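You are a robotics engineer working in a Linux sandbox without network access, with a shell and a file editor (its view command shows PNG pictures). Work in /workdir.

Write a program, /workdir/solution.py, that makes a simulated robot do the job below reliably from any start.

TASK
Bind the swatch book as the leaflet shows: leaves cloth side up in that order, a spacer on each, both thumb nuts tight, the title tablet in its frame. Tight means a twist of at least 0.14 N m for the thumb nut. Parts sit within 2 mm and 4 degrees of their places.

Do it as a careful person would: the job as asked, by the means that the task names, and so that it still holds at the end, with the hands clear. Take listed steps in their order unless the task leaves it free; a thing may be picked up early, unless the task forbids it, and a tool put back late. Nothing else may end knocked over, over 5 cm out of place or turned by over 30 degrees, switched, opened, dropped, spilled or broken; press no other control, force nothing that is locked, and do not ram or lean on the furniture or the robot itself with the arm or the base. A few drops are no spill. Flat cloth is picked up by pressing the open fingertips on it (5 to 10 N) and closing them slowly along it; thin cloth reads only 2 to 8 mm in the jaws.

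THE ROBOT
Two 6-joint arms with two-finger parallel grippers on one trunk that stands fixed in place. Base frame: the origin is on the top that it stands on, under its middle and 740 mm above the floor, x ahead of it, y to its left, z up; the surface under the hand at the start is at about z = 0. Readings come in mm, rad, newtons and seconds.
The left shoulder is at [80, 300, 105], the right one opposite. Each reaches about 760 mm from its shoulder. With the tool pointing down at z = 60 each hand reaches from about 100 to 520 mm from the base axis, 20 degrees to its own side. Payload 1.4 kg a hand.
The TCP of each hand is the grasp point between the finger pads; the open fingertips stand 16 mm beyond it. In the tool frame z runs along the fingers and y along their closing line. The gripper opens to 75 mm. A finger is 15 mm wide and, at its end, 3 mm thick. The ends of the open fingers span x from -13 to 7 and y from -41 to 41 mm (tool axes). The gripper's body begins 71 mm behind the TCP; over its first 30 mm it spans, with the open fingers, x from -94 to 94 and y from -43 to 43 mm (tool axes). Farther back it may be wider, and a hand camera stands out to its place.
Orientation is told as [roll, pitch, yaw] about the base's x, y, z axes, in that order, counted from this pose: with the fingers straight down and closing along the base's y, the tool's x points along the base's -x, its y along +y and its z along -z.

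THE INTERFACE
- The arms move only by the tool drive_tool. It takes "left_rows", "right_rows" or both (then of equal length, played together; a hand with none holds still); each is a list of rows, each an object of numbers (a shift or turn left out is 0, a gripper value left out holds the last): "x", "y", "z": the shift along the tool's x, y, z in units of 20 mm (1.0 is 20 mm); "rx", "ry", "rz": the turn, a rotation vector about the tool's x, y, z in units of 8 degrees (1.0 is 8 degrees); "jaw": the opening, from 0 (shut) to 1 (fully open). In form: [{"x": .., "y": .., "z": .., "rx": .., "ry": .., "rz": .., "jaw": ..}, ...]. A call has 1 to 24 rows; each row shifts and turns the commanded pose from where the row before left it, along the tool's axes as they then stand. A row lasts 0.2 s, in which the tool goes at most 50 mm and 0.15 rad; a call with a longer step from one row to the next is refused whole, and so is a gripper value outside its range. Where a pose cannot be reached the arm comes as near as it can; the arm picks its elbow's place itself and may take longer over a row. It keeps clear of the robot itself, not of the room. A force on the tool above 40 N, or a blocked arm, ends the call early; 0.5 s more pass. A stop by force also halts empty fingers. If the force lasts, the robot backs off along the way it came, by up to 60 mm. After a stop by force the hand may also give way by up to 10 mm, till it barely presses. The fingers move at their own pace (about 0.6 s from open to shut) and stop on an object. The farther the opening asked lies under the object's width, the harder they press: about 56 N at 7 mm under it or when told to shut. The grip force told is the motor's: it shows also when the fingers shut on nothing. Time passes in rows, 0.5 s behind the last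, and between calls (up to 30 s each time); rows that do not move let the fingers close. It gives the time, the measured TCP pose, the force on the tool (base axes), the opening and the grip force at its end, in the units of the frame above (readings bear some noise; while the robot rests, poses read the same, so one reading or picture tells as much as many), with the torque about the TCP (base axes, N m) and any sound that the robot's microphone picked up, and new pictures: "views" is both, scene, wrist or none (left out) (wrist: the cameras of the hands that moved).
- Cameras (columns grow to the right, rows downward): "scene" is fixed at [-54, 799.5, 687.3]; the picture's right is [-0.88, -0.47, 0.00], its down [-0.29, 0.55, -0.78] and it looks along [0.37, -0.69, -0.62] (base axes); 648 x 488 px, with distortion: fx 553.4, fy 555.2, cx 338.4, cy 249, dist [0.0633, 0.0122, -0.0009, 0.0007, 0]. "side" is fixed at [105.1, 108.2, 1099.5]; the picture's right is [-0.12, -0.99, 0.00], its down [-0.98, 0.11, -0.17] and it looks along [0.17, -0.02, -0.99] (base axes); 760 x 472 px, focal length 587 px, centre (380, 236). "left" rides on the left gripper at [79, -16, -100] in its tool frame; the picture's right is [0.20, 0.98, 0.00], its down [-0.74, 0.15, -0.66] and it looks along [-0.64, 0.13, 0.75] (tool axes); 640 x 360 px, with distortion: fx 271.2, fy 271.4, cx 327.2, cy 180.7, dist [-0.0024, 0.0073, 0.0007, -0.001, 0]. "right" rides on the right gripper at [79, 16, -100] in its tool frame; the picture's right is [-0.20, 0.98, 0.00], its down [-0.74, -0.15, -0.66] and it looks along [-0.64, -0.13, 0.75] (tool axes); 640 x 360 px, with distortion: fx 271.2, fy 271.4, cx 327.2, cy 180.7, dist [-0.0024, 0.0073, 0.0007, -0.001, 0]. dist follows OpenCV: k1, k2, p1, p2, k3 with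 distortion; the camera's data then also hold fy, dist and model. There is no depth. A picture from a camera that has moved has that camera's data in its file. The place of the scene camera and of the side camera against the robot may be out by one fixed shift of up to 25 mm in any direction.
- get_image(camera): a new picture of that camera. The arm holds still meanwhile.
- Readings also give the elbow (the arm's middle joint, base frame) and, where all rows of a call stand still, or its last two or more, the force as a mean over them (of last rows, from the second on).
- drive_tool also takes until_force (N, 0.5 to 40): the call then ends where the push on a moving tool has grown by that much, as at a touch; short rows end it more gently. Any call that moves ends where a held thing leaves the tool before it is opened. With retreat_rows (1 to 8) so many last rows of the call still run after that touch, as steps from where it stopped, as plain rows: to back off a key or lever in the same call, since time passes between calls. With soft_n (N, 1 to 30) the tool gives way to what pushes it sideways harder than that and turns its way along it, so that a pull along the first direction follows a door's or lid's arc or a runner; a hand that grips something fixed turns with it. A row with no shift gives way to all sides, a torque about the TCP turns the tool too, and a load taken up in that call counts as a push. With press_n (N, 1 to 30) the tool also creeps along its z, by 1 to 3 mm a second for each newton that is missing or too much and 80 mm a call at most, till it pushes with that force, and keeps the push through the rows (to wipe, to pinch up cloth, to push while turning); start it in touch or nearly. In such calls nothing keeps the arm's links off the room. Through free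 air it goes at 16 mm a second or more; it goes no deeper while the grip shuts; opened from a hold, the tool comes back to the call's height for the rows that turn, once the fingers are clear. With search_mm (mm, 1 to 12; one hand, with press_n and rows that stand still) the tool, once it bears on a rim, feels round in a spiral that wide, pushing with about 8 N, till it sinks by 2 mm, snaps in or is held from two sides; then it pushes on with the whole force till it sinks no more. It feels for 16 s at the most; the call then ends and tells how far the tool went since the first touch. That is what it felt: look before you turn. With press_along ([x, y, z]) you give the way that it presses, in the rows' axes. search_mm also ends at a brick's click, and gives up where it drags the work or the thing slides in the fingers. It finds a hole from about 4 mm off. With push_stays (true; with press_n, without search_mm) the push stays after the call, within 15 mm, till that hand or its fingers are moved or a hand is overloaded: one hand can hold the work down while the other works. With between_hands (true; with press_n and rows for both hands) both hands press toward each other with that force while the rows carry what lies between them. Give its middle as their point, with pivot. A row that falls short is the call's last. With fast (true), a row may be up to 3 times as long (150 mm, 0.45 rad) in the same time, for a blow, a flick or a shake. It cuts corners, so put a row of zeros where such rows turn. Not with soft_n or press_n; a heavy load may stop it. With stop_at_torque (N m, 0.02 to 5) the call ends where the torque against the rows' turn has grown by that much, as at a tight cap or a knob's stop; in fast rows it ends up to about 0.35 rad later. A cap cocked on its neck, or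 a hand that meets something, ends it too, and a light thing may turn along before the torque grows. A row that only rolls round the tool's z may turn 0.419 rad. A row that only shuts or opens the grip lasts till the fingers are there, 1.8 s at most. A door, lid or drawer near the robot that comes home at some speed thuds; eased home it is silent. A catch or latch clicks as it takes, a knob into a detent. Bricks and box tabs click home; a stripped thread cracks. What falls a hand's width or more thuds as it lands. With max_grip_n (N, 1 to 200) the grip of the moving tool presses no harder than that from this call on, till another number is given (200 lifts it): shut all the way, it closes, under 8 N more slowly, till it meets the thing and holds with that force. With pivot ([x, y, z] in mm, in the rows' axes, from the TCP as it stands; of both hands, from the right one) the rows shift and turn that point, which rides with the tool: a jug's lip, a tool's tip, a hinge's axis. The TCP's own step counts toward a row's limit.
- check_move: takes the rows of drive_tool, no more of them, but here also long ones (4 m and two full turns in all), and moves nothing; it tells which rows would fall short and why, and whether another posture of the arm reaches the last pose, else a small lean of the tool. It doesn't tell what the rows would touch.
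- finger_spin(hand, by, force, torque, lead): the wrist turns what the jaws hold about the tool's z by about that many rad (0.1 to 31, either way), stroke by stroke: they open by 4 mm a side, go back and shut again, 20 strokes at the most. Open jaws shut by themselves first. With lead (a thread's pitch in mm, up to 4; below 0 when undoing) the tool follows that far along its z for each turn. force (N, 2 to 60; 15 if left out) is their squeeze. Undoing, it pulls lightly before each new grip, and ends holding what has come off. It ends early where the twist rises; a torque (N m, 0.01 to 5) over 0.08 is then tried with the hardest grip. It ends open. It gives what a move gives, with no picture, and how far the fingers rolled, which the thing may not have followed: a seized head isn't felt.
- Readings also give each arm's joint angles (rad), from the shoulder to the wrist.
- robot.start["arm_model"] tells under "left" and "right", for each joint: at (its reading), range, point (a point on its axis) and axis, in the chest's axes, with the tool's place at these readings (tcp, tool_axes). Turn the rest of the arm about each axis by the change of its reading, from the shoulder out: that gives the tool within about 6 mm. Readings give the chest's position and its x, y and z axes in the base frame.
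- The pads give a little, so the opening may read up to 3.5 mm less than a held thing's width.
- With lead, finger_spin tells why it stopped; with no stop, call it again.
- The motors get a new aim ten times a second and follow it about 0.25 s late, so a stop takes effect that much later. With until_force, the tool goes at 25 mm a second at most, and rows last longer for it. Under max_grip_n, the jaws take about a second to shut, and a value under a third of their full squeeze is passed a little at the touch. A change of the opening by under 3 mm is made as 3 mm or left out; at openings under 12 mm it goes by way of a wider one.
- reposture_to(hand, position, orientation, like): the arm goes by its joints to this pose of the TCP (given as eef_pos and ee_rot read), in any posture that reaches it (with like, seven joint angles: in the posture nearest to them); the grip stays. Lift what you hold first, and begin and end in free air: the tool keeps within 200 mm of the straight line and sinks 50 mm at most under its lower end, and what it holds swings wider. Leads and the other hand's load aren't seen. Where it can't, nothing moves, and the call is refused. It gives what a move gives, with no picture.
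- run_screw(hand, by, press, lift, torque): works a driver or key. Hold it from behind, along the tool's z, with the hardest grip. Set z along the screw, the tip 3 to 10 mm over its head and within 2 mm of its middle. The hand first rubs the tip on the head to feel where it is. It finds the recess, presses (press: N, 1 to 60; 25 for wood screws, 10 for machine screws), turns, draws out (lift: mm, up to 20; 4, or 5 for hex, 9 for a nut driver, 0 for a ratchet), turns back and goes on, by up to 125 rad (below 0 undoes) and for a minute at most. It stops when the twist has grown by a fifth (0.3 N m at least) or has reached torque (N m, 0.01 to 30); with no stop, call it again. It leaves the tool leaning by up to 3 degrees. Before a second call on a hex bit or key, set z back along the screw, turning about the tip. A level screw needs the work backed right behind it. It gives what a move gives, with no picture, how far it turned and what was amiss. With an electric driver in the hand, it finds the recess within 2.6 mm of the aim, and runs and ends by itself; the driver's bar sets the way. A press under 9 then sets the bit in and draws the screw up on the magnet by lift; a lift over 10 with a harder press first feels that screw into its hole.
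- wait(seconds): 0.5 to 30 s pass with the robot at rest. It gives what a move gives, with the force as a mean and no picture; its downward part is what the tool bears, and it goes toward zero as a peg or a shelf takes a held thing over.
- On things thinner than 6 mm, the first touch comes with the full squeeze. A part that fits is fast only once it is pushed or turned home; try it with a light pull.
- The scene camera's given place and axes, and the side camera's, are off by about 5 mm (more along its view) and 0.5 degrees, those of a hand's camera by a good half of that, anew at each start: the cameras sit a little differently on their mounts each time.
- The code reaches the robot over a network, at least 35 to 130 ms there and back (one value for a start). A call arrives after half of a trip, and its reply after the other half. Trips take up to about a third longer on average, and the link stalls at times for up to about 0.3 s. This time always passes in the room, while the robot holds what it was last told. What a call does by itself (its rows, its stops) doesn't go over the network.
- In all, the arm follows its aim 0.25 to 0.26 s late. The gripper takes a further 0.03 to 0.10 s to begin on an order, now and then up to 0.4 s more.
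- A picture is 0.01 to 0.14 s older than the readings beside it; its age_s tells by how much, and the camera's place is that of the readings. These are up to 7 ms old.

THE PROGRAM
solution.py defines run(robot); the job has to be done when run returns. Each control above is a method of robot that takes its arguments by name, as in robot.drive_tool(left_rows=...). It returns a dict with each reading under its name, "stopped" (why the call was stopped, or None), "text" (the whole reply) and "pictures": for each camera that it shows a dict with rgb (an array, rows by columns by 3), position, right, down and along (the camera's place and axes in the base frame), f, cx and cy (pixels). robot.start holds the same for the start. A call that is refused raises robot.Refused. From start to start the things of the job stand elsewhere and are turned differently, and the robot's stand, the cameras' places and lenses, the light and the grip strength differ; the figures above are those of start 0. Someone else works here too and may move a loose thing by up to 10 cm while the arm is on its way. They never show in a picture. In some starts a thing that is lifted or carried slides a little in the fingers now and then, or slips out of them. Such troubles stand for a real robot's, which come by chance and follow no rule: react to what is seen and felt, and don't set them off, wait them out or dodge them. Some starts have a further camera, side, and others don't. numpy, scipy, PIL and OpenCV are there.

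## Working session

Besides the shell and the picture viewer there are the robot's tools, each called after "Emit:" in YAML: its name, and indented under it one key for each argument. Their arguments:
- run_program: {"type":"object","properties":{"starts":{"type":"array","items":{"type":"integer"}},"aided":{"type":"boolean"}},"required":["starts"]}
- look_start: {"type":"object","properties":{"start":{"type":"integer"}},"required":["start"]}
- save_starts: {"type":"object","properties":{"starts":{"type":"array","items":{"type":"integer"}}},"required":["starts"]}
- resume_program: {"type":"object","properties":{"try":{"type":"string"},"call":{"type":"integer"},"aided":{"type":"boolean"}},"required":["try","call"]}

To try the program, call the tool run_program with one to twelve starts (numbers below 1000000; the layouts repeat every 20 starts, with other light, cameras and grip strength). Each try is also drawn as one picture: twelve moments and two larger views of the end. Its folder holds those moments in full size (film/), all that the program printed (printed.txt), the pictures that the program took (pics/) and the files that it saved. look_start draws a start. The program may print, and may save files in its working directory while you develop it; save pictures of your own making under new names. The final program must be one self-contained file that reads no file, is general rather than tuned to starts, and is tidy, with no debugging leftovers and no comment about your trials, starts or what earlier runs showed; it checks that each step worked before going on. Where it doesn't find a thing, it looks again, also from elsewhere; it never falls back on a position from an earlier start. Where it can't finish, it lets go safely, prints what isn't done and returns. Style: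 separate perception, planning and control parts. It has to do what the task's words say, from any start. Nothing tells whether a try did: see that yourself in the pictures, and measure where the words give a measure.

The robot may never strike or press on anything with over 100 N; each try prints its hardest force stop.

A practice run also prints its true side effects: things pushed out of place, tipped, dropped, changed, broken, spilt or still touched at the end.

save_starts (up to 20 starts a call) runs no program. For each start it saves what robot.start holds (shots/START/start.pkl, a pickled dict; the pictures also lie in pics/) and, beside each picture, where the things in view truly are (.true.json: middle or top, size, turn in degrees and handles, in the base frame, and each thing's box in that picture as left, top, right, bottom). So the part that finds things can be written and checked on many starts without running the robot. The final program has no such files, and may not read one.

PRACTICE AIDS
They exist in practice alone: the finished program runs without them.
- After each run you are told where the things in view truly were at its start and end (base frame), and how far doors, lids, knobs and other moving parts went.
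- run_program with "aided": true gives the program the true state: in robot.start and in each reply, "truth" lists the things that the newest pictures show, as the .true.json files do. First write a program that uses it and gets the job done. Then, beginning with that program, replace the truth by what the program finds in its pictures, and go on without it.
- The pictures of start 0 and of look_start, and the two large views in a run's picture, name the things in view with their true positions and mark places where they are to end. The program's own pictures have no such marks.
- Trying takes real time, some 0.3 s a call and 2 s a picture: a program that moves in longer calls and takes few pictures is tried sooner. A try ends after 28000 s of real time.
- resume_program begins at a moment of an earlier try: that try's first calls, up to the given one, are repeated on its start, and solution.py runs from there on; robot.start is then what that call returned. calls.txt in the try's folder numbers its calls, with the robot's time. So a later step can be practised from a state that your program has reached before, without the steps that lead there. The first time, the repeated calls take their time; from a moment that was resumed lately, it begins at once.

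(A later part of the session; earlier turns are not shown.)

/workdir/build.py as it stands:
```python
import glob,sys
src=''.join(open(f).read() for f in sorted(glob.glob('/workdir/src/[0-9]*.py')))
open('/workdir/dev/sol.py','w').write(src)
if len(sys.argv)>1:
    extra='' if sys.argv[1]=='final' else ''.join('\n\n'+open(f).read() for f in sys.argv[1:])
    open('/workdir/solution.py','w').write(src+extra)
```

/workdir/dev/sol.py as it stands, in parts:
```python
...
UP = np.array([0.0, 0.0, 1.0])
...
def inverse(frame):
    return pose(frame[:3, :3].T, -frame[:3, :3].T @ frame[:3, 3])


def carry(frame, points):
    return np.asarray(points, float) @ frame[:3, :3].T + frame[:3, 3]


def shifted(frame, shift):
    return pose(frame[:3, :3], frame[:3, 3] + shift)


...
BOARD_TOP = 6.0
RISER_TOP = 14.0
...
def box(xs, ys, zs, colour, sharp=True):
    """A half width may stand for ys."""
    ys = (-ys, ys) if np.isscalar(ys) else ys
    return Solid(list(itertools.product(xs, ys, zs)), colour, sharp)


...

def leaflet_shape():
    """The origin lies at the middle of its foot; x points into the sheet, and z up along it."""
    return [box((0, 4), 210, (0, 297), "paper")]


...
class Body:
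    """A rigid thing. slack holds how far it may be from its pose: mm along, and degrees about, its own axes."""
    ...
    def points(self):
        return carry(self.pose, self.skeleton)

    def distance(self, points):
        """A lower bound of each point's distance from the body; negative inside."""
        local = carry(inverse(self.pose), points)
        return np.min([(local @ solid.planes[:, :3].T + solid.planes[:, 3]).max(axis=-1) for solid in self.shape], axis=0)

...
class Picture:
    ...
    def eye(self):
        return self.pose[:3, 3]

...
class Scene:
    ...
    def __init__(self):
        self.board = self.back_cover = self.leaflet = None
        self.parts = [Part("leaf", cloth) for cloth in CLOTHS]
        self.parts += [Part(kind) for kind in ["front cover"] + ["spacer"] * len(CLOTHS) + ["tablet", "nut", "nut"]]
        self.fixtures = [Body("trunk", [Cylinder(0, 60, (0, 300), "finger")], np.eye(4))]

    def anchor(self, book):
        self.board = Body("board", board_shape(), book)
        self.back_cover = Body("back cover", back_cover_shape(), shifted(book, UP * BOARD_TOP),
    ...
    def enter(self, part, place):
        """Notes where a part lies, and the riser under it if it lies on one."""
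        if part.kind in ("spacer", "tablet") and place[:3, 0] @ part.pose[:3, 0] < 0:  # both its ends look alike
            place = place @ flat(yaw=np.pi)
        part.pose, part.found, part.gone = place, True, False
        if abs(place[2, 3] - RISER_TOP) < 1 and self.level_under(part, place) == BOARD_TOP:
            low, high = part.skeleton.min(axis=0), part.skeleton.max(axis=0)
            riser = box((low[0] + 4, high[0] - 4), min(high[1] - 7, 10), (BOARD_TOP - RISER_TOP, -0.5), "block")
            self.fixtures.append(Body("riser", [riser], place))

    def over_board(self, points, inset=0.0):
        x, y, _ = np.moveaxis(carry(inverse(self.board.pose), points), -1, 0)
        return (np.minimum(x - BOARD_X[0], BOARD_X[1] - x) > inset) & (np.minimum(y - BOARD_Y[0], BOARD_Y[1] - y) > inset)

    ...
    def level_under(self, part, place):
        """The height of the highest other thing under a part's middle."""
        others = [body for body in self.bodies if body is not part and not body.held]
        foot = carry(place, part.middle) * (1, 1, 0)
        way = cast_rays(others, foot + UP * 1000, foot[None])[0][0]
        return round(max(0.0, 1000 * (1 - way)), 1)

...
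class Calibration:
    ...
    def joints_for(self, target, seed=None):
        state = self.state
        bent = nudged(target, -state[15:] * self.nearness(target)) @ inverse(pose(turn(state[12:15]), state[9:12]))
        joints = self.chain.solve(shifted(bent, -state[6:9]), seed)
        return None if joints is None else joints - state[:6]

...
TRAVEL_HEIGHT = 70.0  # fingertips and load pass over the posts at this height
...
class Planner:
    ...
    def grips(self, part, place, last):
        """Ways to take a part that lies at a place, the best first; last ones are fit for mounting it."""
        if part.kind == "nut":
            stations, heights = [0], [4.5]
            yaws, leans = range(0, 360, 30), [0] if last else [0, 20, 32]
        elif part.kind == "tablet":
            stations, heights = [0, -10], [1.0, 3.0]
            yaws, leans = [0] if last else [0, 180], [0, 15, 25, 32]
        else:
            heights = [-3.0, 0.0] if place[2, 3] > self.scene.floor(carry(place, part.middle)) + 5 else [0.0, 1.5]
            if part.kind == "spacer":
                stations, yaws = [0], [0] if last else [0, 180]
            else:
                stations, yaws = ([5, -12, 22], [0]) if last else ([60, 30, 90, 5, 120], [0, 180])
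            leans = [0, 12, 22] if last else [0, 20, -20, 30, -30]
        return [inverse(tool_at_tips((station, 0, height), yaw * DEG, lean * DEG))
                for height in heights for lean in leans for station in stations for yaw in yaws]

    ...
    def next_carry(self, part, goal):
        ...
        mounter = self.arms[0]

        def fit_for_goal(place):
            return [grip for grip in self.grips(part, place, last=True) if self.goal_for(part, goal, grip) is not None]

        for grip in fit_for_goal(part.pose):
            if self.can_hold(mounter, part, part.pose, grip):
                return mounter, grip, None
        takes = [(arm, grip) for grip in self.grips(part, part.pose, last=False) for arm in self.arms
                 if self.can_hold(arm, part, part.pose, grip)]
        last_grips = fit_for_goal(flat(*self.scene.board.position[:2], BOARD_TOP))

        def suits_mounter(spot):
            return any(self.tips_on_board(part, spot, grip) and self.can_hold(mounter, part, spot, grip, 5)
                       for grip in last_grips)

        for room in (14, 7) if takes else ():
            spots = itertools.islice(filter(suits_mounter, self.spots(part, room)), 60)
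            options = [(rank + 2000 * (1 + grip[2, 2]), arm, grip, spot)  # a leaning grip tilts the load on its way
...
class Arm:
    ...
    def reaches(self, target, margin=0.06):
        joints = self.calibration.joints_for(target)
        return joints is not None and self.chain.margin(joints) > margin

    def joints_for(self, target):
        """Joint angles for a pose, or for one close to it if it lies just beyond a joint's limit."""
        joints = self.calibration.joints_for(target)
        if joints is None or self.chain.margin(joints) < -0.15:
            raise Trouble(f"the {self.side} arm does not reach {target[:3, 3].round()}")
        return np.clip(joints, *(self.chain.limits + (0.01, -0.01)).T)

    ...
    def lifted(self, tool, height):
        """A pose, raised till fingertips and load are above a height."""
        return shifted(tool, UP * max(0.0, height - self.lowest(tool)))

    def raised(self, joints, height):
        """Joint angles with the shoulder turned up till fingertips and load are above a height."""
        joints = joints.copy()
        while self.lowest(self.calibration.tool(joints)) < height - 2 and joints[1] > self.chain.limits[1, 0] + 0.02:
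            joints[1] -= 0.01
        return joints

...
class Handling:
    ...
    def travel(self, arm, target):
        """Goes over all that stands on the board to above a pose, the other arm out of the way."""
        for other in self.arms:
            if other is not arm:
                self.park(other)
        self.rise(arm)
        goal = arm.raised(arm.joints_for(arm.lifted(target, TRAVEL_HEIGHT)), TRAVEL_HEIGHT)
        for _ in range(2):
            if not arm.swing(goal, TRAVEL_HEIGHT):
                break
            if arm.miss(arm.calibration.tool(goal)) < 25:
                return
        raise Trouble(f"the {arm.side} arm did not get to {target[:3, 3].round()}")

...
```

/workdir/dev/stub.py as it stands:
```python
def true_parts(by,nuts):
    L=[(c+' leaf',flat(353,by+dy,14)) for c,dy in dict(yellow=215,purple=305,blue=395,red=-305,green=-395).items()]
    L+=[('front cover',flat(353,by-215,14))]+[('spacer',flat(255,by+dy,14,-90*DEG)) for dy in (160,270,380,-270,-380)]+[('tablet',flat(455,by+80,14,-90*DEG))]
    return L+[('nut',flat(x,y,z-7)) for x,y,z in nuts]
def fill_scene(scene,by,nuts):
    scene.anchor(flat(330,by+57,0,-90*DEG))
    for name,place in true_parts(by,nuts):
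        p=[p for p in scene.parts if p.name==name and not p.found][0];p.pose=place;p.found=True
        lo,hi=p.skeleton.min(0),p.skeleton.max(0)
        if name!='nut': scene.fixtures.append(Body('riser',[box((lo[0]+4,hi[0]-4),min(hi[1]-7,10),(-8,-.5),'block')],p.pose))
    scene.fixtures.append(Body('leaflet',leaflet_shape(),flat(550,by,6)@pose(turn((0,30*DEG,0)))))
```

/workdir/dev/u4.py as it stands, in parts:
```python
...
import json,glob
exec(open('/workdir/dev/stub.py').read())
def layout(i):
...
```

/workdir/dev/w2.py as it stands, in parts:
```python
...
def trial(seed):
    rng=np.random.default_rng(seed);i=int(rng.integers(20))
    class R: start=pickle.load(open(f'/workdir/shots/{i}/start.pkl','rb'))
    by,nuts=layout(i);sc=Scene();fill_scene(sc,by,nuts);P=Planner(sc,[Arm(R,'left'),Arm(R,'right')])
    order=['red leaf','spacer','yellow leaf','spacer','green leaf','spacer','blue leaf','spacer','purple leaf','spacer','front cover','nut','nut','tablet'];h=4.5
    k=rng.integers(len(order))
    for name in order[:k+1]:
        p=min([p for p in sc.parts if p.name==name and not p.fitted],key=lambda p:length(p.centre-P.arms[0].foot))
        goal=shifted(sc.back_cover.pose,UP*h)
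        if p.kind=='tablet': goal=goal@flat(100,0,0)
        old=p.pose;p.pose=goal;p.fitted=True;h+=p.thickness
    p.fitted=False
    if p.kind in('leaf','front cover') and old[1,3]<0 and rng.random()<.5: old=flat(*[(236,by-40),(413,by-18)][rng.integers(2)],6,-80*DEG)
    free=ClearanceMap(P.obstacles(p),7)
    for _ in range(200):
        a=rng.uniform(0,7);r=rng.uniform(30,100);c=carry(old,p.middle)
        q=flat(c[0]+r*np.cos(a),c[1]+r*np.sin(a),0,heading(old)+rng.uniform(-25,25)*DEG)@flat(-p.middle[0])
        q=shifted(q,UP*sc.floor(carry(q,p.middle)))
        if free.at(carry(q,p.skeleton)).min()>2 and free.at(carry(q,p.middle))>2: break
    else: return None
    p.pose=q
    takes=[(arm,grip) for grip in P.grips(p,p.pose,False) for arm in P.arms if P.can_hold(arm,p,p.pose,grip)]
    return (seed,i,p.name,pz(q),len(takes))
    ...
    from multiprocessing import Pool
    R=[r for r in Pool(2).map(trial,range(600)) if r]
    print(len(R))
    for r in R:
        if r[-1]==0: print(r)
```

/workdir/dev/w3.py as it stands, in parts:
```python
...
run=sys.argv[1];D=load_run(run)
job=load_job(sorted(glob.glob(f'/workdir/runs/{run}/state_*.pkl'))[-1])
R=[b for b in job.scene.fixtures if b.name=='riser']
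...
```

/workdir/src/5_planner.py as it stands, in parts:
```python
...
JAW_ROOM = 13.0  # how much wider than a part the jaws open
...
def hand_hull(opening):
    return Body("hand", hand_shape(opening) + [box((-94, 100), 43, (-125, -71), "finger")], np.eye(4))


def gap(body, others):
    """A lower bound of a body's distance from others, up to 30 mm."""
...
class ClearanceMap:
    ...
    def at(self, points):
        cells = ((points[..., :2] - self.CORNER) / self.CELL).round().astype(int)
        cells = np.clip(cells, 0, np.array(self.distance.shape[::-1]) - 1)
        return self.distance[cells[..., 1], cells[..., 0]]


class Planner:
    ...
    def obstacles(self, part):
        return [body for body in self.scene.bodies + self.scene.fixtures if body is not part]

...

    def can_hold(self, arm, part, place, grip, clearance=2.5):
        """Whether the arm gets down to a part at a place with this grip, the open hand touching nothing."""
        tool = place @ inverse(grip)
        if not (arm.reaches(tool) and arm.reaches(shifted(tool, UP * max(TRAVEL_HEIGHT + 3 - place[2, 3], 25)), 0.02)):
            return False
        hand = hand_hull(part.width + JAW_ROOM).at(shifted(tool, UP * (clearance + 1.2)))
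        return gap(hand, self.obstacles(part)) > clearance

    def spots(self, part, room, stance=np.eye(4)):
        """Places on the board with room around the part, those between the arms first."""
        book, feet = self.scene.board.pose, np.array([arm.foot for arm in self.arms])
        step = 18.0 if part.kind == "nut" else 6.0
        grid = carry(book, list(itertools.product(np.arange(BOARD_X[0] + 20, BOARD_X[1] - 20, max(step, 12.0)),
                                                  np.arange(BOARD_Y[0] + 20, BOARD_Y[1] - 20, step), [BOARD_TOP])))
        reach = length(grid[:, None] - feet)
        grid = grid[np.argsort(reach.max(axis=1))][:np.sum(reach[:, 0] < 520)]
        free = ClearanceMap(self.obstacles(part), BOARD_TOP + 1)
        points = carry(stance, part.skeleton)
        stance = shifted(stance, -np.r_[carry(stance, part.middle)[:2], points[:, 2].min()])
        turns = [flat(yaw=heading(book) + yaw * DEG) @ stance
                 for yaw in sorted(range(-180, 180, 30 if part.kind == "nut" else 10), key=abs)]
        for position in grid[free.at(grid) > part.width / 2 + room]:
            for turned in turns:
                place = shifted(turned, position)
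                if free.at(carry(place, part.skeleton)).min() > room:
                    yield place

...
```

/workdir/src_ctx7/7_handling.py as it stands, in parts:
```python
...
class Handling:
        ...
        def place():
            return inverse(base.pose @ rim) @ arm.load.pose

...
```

View /tmp/a.png

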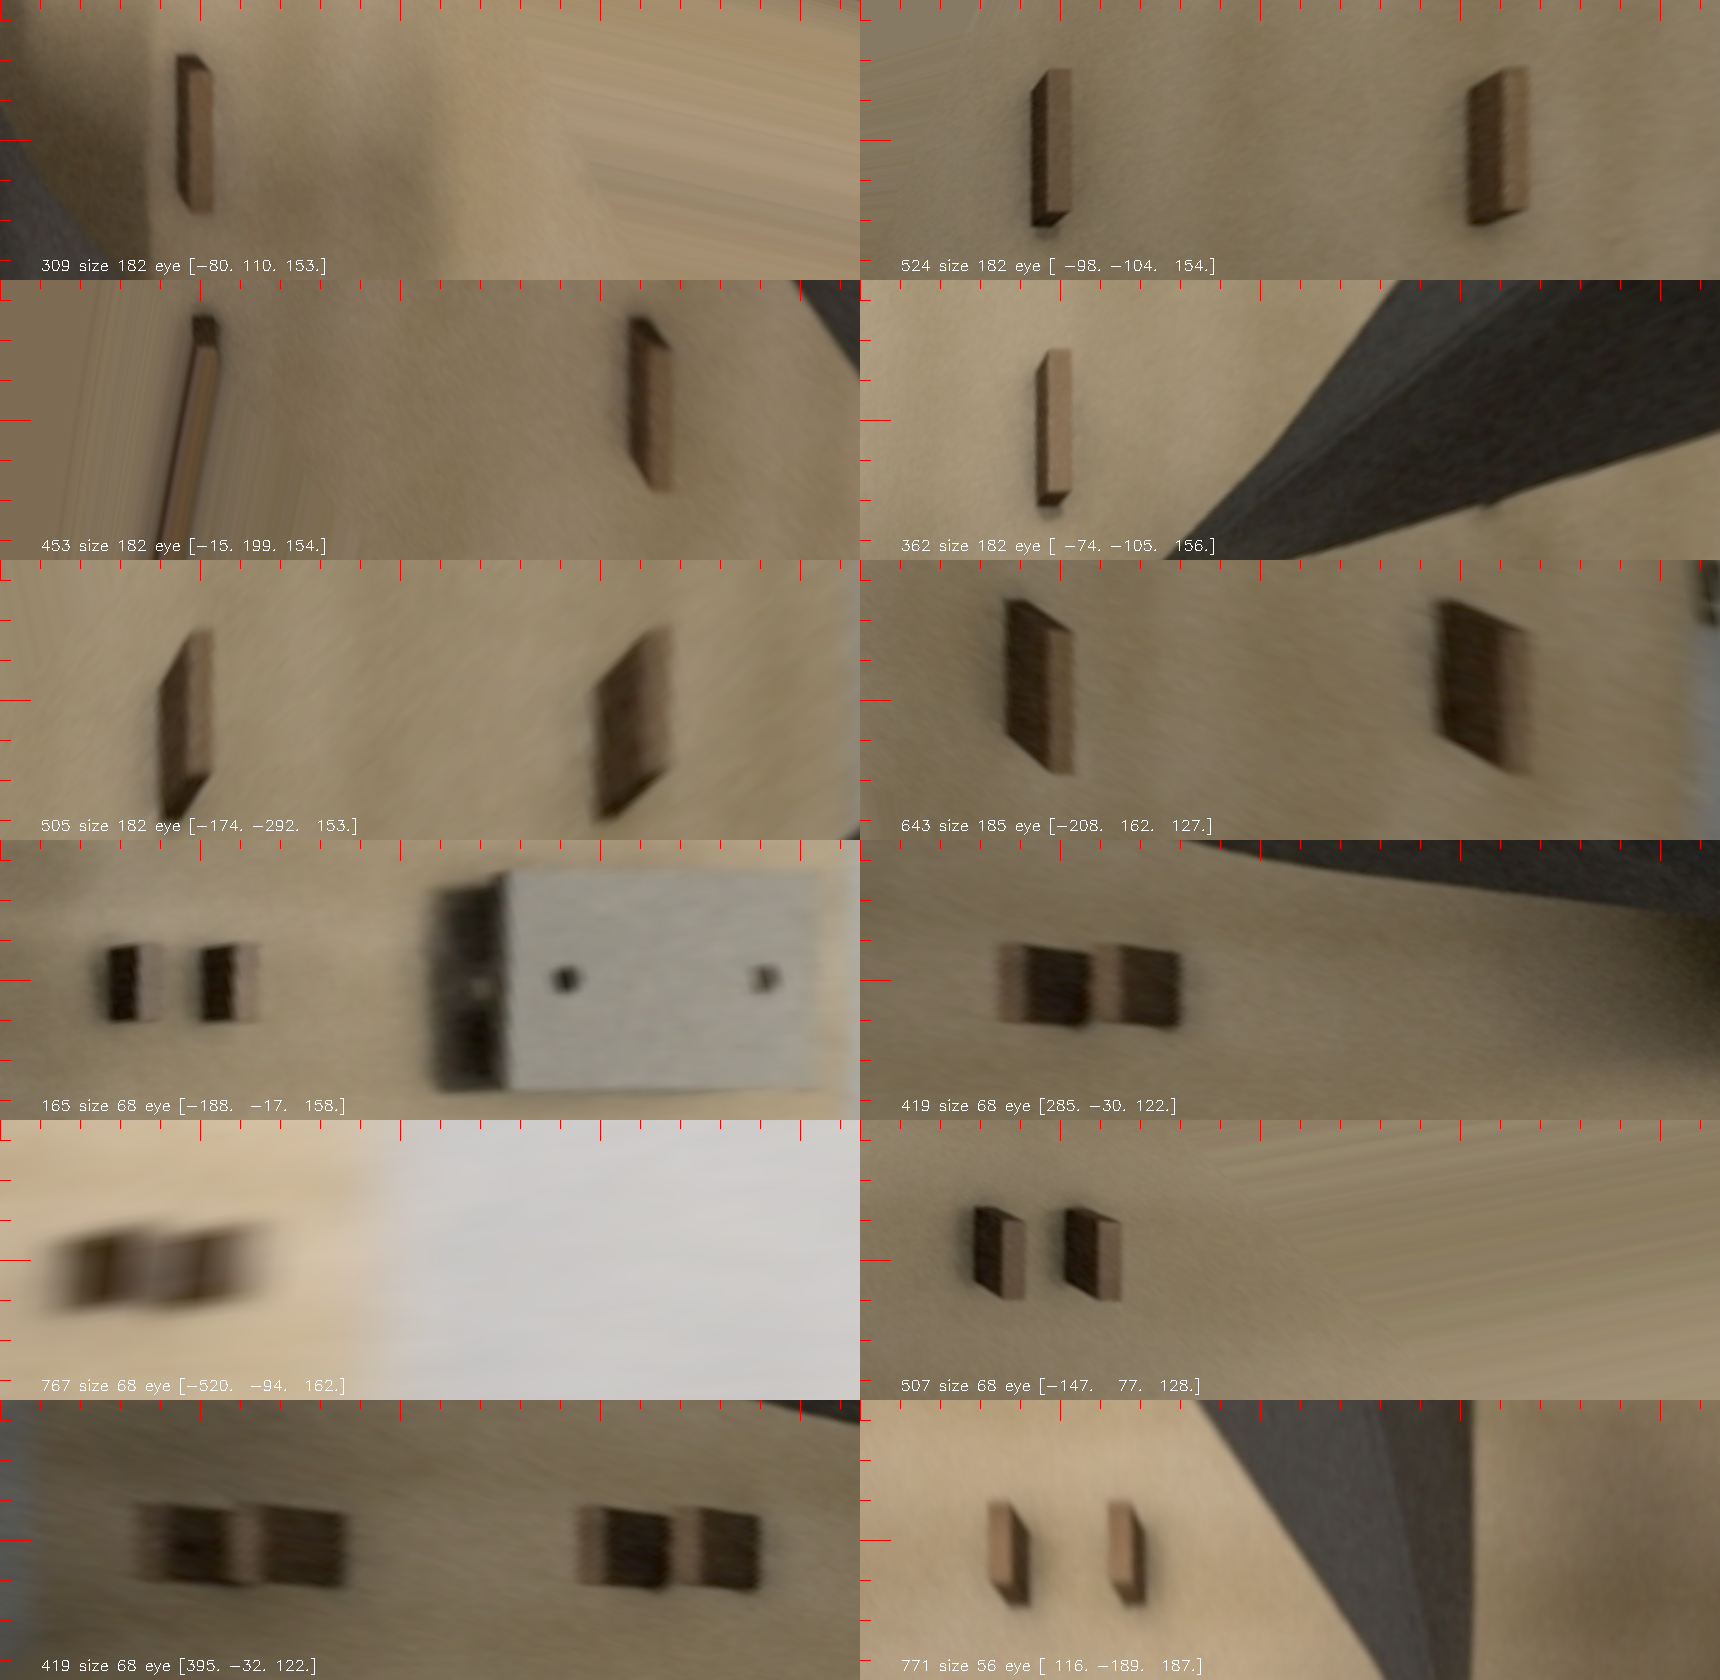

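```bash
cd /workdir && cat > dev/ed.py <<'E'
def sub(path, old, new, cnt=1):
    path='/workdir/'+path;s=open(path).read(); assert s.count(old)>=1,(path,old); open(path,'w').write(s.replace(old,new,cnt))
def between(path,a,b,new):
    path='/workdir/'+path;s=open(path).read();i=s.index(a);j=s.index(b,i) if b else len(s);open(path,'w').write(s[:i]+new+s[j:])
G,SH,E,S,F,K,P,A,H,J=['src/'+n+'.py' for n in '0_geometry 1_shapes 2_edges 3a_scene 3b_finder 4_kinematics 5_planner 6_arm 7_handling 8_job'.split()]
E
cd dev && python - <<'E'
from ed import *
sub(SH,'''def leaflet_shape():''','''def riser_shape(kind):
    """The two bars on which a flat part is laid out, in that part's frame."""
    stations, half_width = {"spacer": ((-12, 12), 10), "tablet": ((-15, 15), 10)}.get(kind, ((0, 114.5), 18))
    return [box((x - 3, x + 3), half_width, (BOARD_TOP - RISER_TOP, -0.5), "block") for x in stations]


def leaflet_shape():''')
between(S,'''        part.pose, part.found, part.gone = place, True, False''','''    def over_board''','''        part.pose, part.found, part.gone = place, True, False
        if part not in self.entered and abs(place[2, 3] - RISER_TOP) < 1 and self.level_under(part, place) == BOARD_TOP:
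            self.fixtures.append(Body("riser", riser_shape(part.kind), place))
        self.entered.add(part)

''')
sub(S,'''"""Notes where a part lies, and the riser under it if it lies on one."""''','''"""Notes where a part lies, and the riser under it if it is first seen on one."""''')
sub(S,'''"finger")], np.eye(4))]

    def anchor''','''"finger")], np.eye(4))]
        self.entered = set()

    def anchor''')
between('dev/stub.py','        lo,hi=',"    scene.fixtures.append(Body('leaflet'","        if name!='nut': scene.fixtures.append(Body('riser',riser_shape(p.kind),p.pose))\n")
between(P,'''    def can_hold(''','''    def spots(''','''    def can_hold(self, arm, part, place, grip, clearance=2.5):
        """Whether the arm gets down to a part at a place with this grip, the open hand touching nothing."""
        tool = place @ inverse(grip)
        if not (arm.reaches(tool) and arm.reaches(shifted(tool, UP * 40), 0.02)):
            return False
        hand = hand_hull(part.width + JAW_ROOM).at(shifted(tool, UP * (clearance + 1.2)))
        return gap(hand, self.obstacles(part)) > clearance

''')
E
cd .. && git diff --no-index --stat src_ctx8 src | tail -8; grep -n "def can_hold" -A8 src_ctx8/5_planner.py
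```

```text
137:    def can_hold(self, arm, part, place, grip, clearance=2.5):
138-        """Whether the arm gets down to a part at a place with this grip, the open hand touching nothing."""
139-        tool = place @ inverse(grip)
140-        if not (arm.reaches(tool) and arm.reaches(shifted(tool, UP * max(TRAVEL_HEIGHT + 3 - place[2, 3], 25)), 0.02)):
141-            return False
142-        hand = hand_hull(part.width + JAW_ROOM).at(shifted(tool, UP * (clearance + 0.3)))
143-        return gap(hand, self.obstacles(part)) > clearance
144-
145-    def spots(self, part, room, stance=np.eye(4)):bash: git: command not found
```

```bash
cd /workdir/dev && python - <<'E'
from ed import *
between(P,'''    def can_hold(''','''    def spots(''','''    def can_hold(self, arm, part, place, grip, clearance=2.5, height=TRAVEL_HEIGHT):
        """Whether the arm gets from a height down to a part at a place with this grip, the open hand touching nothing."""
        tool = place @ inverse(grip)
        if not (arm.reaches(tool) and arm.reaches(shifted(tool, UP * max(height + 3 - place[2, 3], 25)), 0.02)):
            return False
        hand = hand_hull(part.width + JAW_ROOM).at(shifted(tool, UP * (clearance + 1.2)))
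        return gap(hand, self.obstacles(part)) > clearance

    def takes(self, part):
        """The arms and grips that can take a part up. Failing easy ones, the jaws may come down off centre, close to
        other things, or at the end of the arm's reach."""
        for asides, clearance, height in (((0,), 2.5, TRAVEL_HEIGHT), ((0, 4, -4), 0.7, 35)):
            grips = [shifted(grip, (0, aside, 0)) for aside in asides for grip in self.grips(part, part.pose, last=False)]
            takes = [(arm, grip) for grip in grips for arm in self.arms
                     if self.can_hold(arm, part, part.pose, grip, clearance, height)]
            if takes:
                break
        return takes

''')
sub(P,'''        takes = [(arm, grip) for grip in self.grips(part, part.pose, last=False) for arm in self.arms
                 if self.can_hold(arm, part, part.pose, grip)]
        last_grips''','''        takes = self.takes(part)
        last_grips''')
sub(P,'''stations, yaws = [0], [0] if last else [0, 180]''','''stations, yaws = ([0], [0]) if last else ([0, 22, -22], [0, 180])''')
sub(P,'''[0] if last else [0, 180], [0, 15, 25, 32]''','''([0], [0, 15, 25, 32]) if last else ([0, 180], [0, 15, 25, 32, -15, -30])''')
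sub(H,'''        goal = arm.raised(arm.joints_for(arm.lifted(target, TRAVEL_HEIGHT)), TRAVEL_HEIGHT)
''','''        over = arm.lifted(target, TRAVEL_HEIGHT)
        goal = arm.raised(arm.joints_for(over if arm.reaches(over, -0.15) else target), TRAVEL_HEIGHT)
''')
sub('dev/w2.py',"and free.at(carry(q,p.middle))>2: break","and free.at(carry(q,p.middle))>2 and min(p.at(q).distance(o.points()).min() for o in sc.fixtures)>1 and (sc.over_board(carry(q,p.middle),3) or not sc.over_board(carry(q,p.skeleton)).any()): break")
sub('dev/w2.py',"takes=[(arm,grip) for grip in P.grips(p,p.pose,False) for arm in P.arms if P.can_hold(arm,p,p.pose,grip)]","takes=P.takes(p)")
sub('dev/w2.py',"range(600)","range(300)")
sub('dev/w2.py',"print(r)","print(r[0],r[2],r[3][[0,1,2,5]].round().astype(int).tolist(),end='; ')")
E
cd .. && python build.py && cd dev && time OMP_NUM_THREADS=1 python w2.py
```

```text
259
49 spacer [174, 421, 0, -94]; 73 blue leaf [324, 520, 0, 1]; 162 spacer [174, 260, 0, -95]; 258 green leaf [356, -439, 0, -2]; 
real	3m21.736s
user	6m25.551s
sys	0m0.568s
```

```bash
cd /workdir && python build.py dev/logproxy.py && python -c "import solution"
```

```text
(no output)
```

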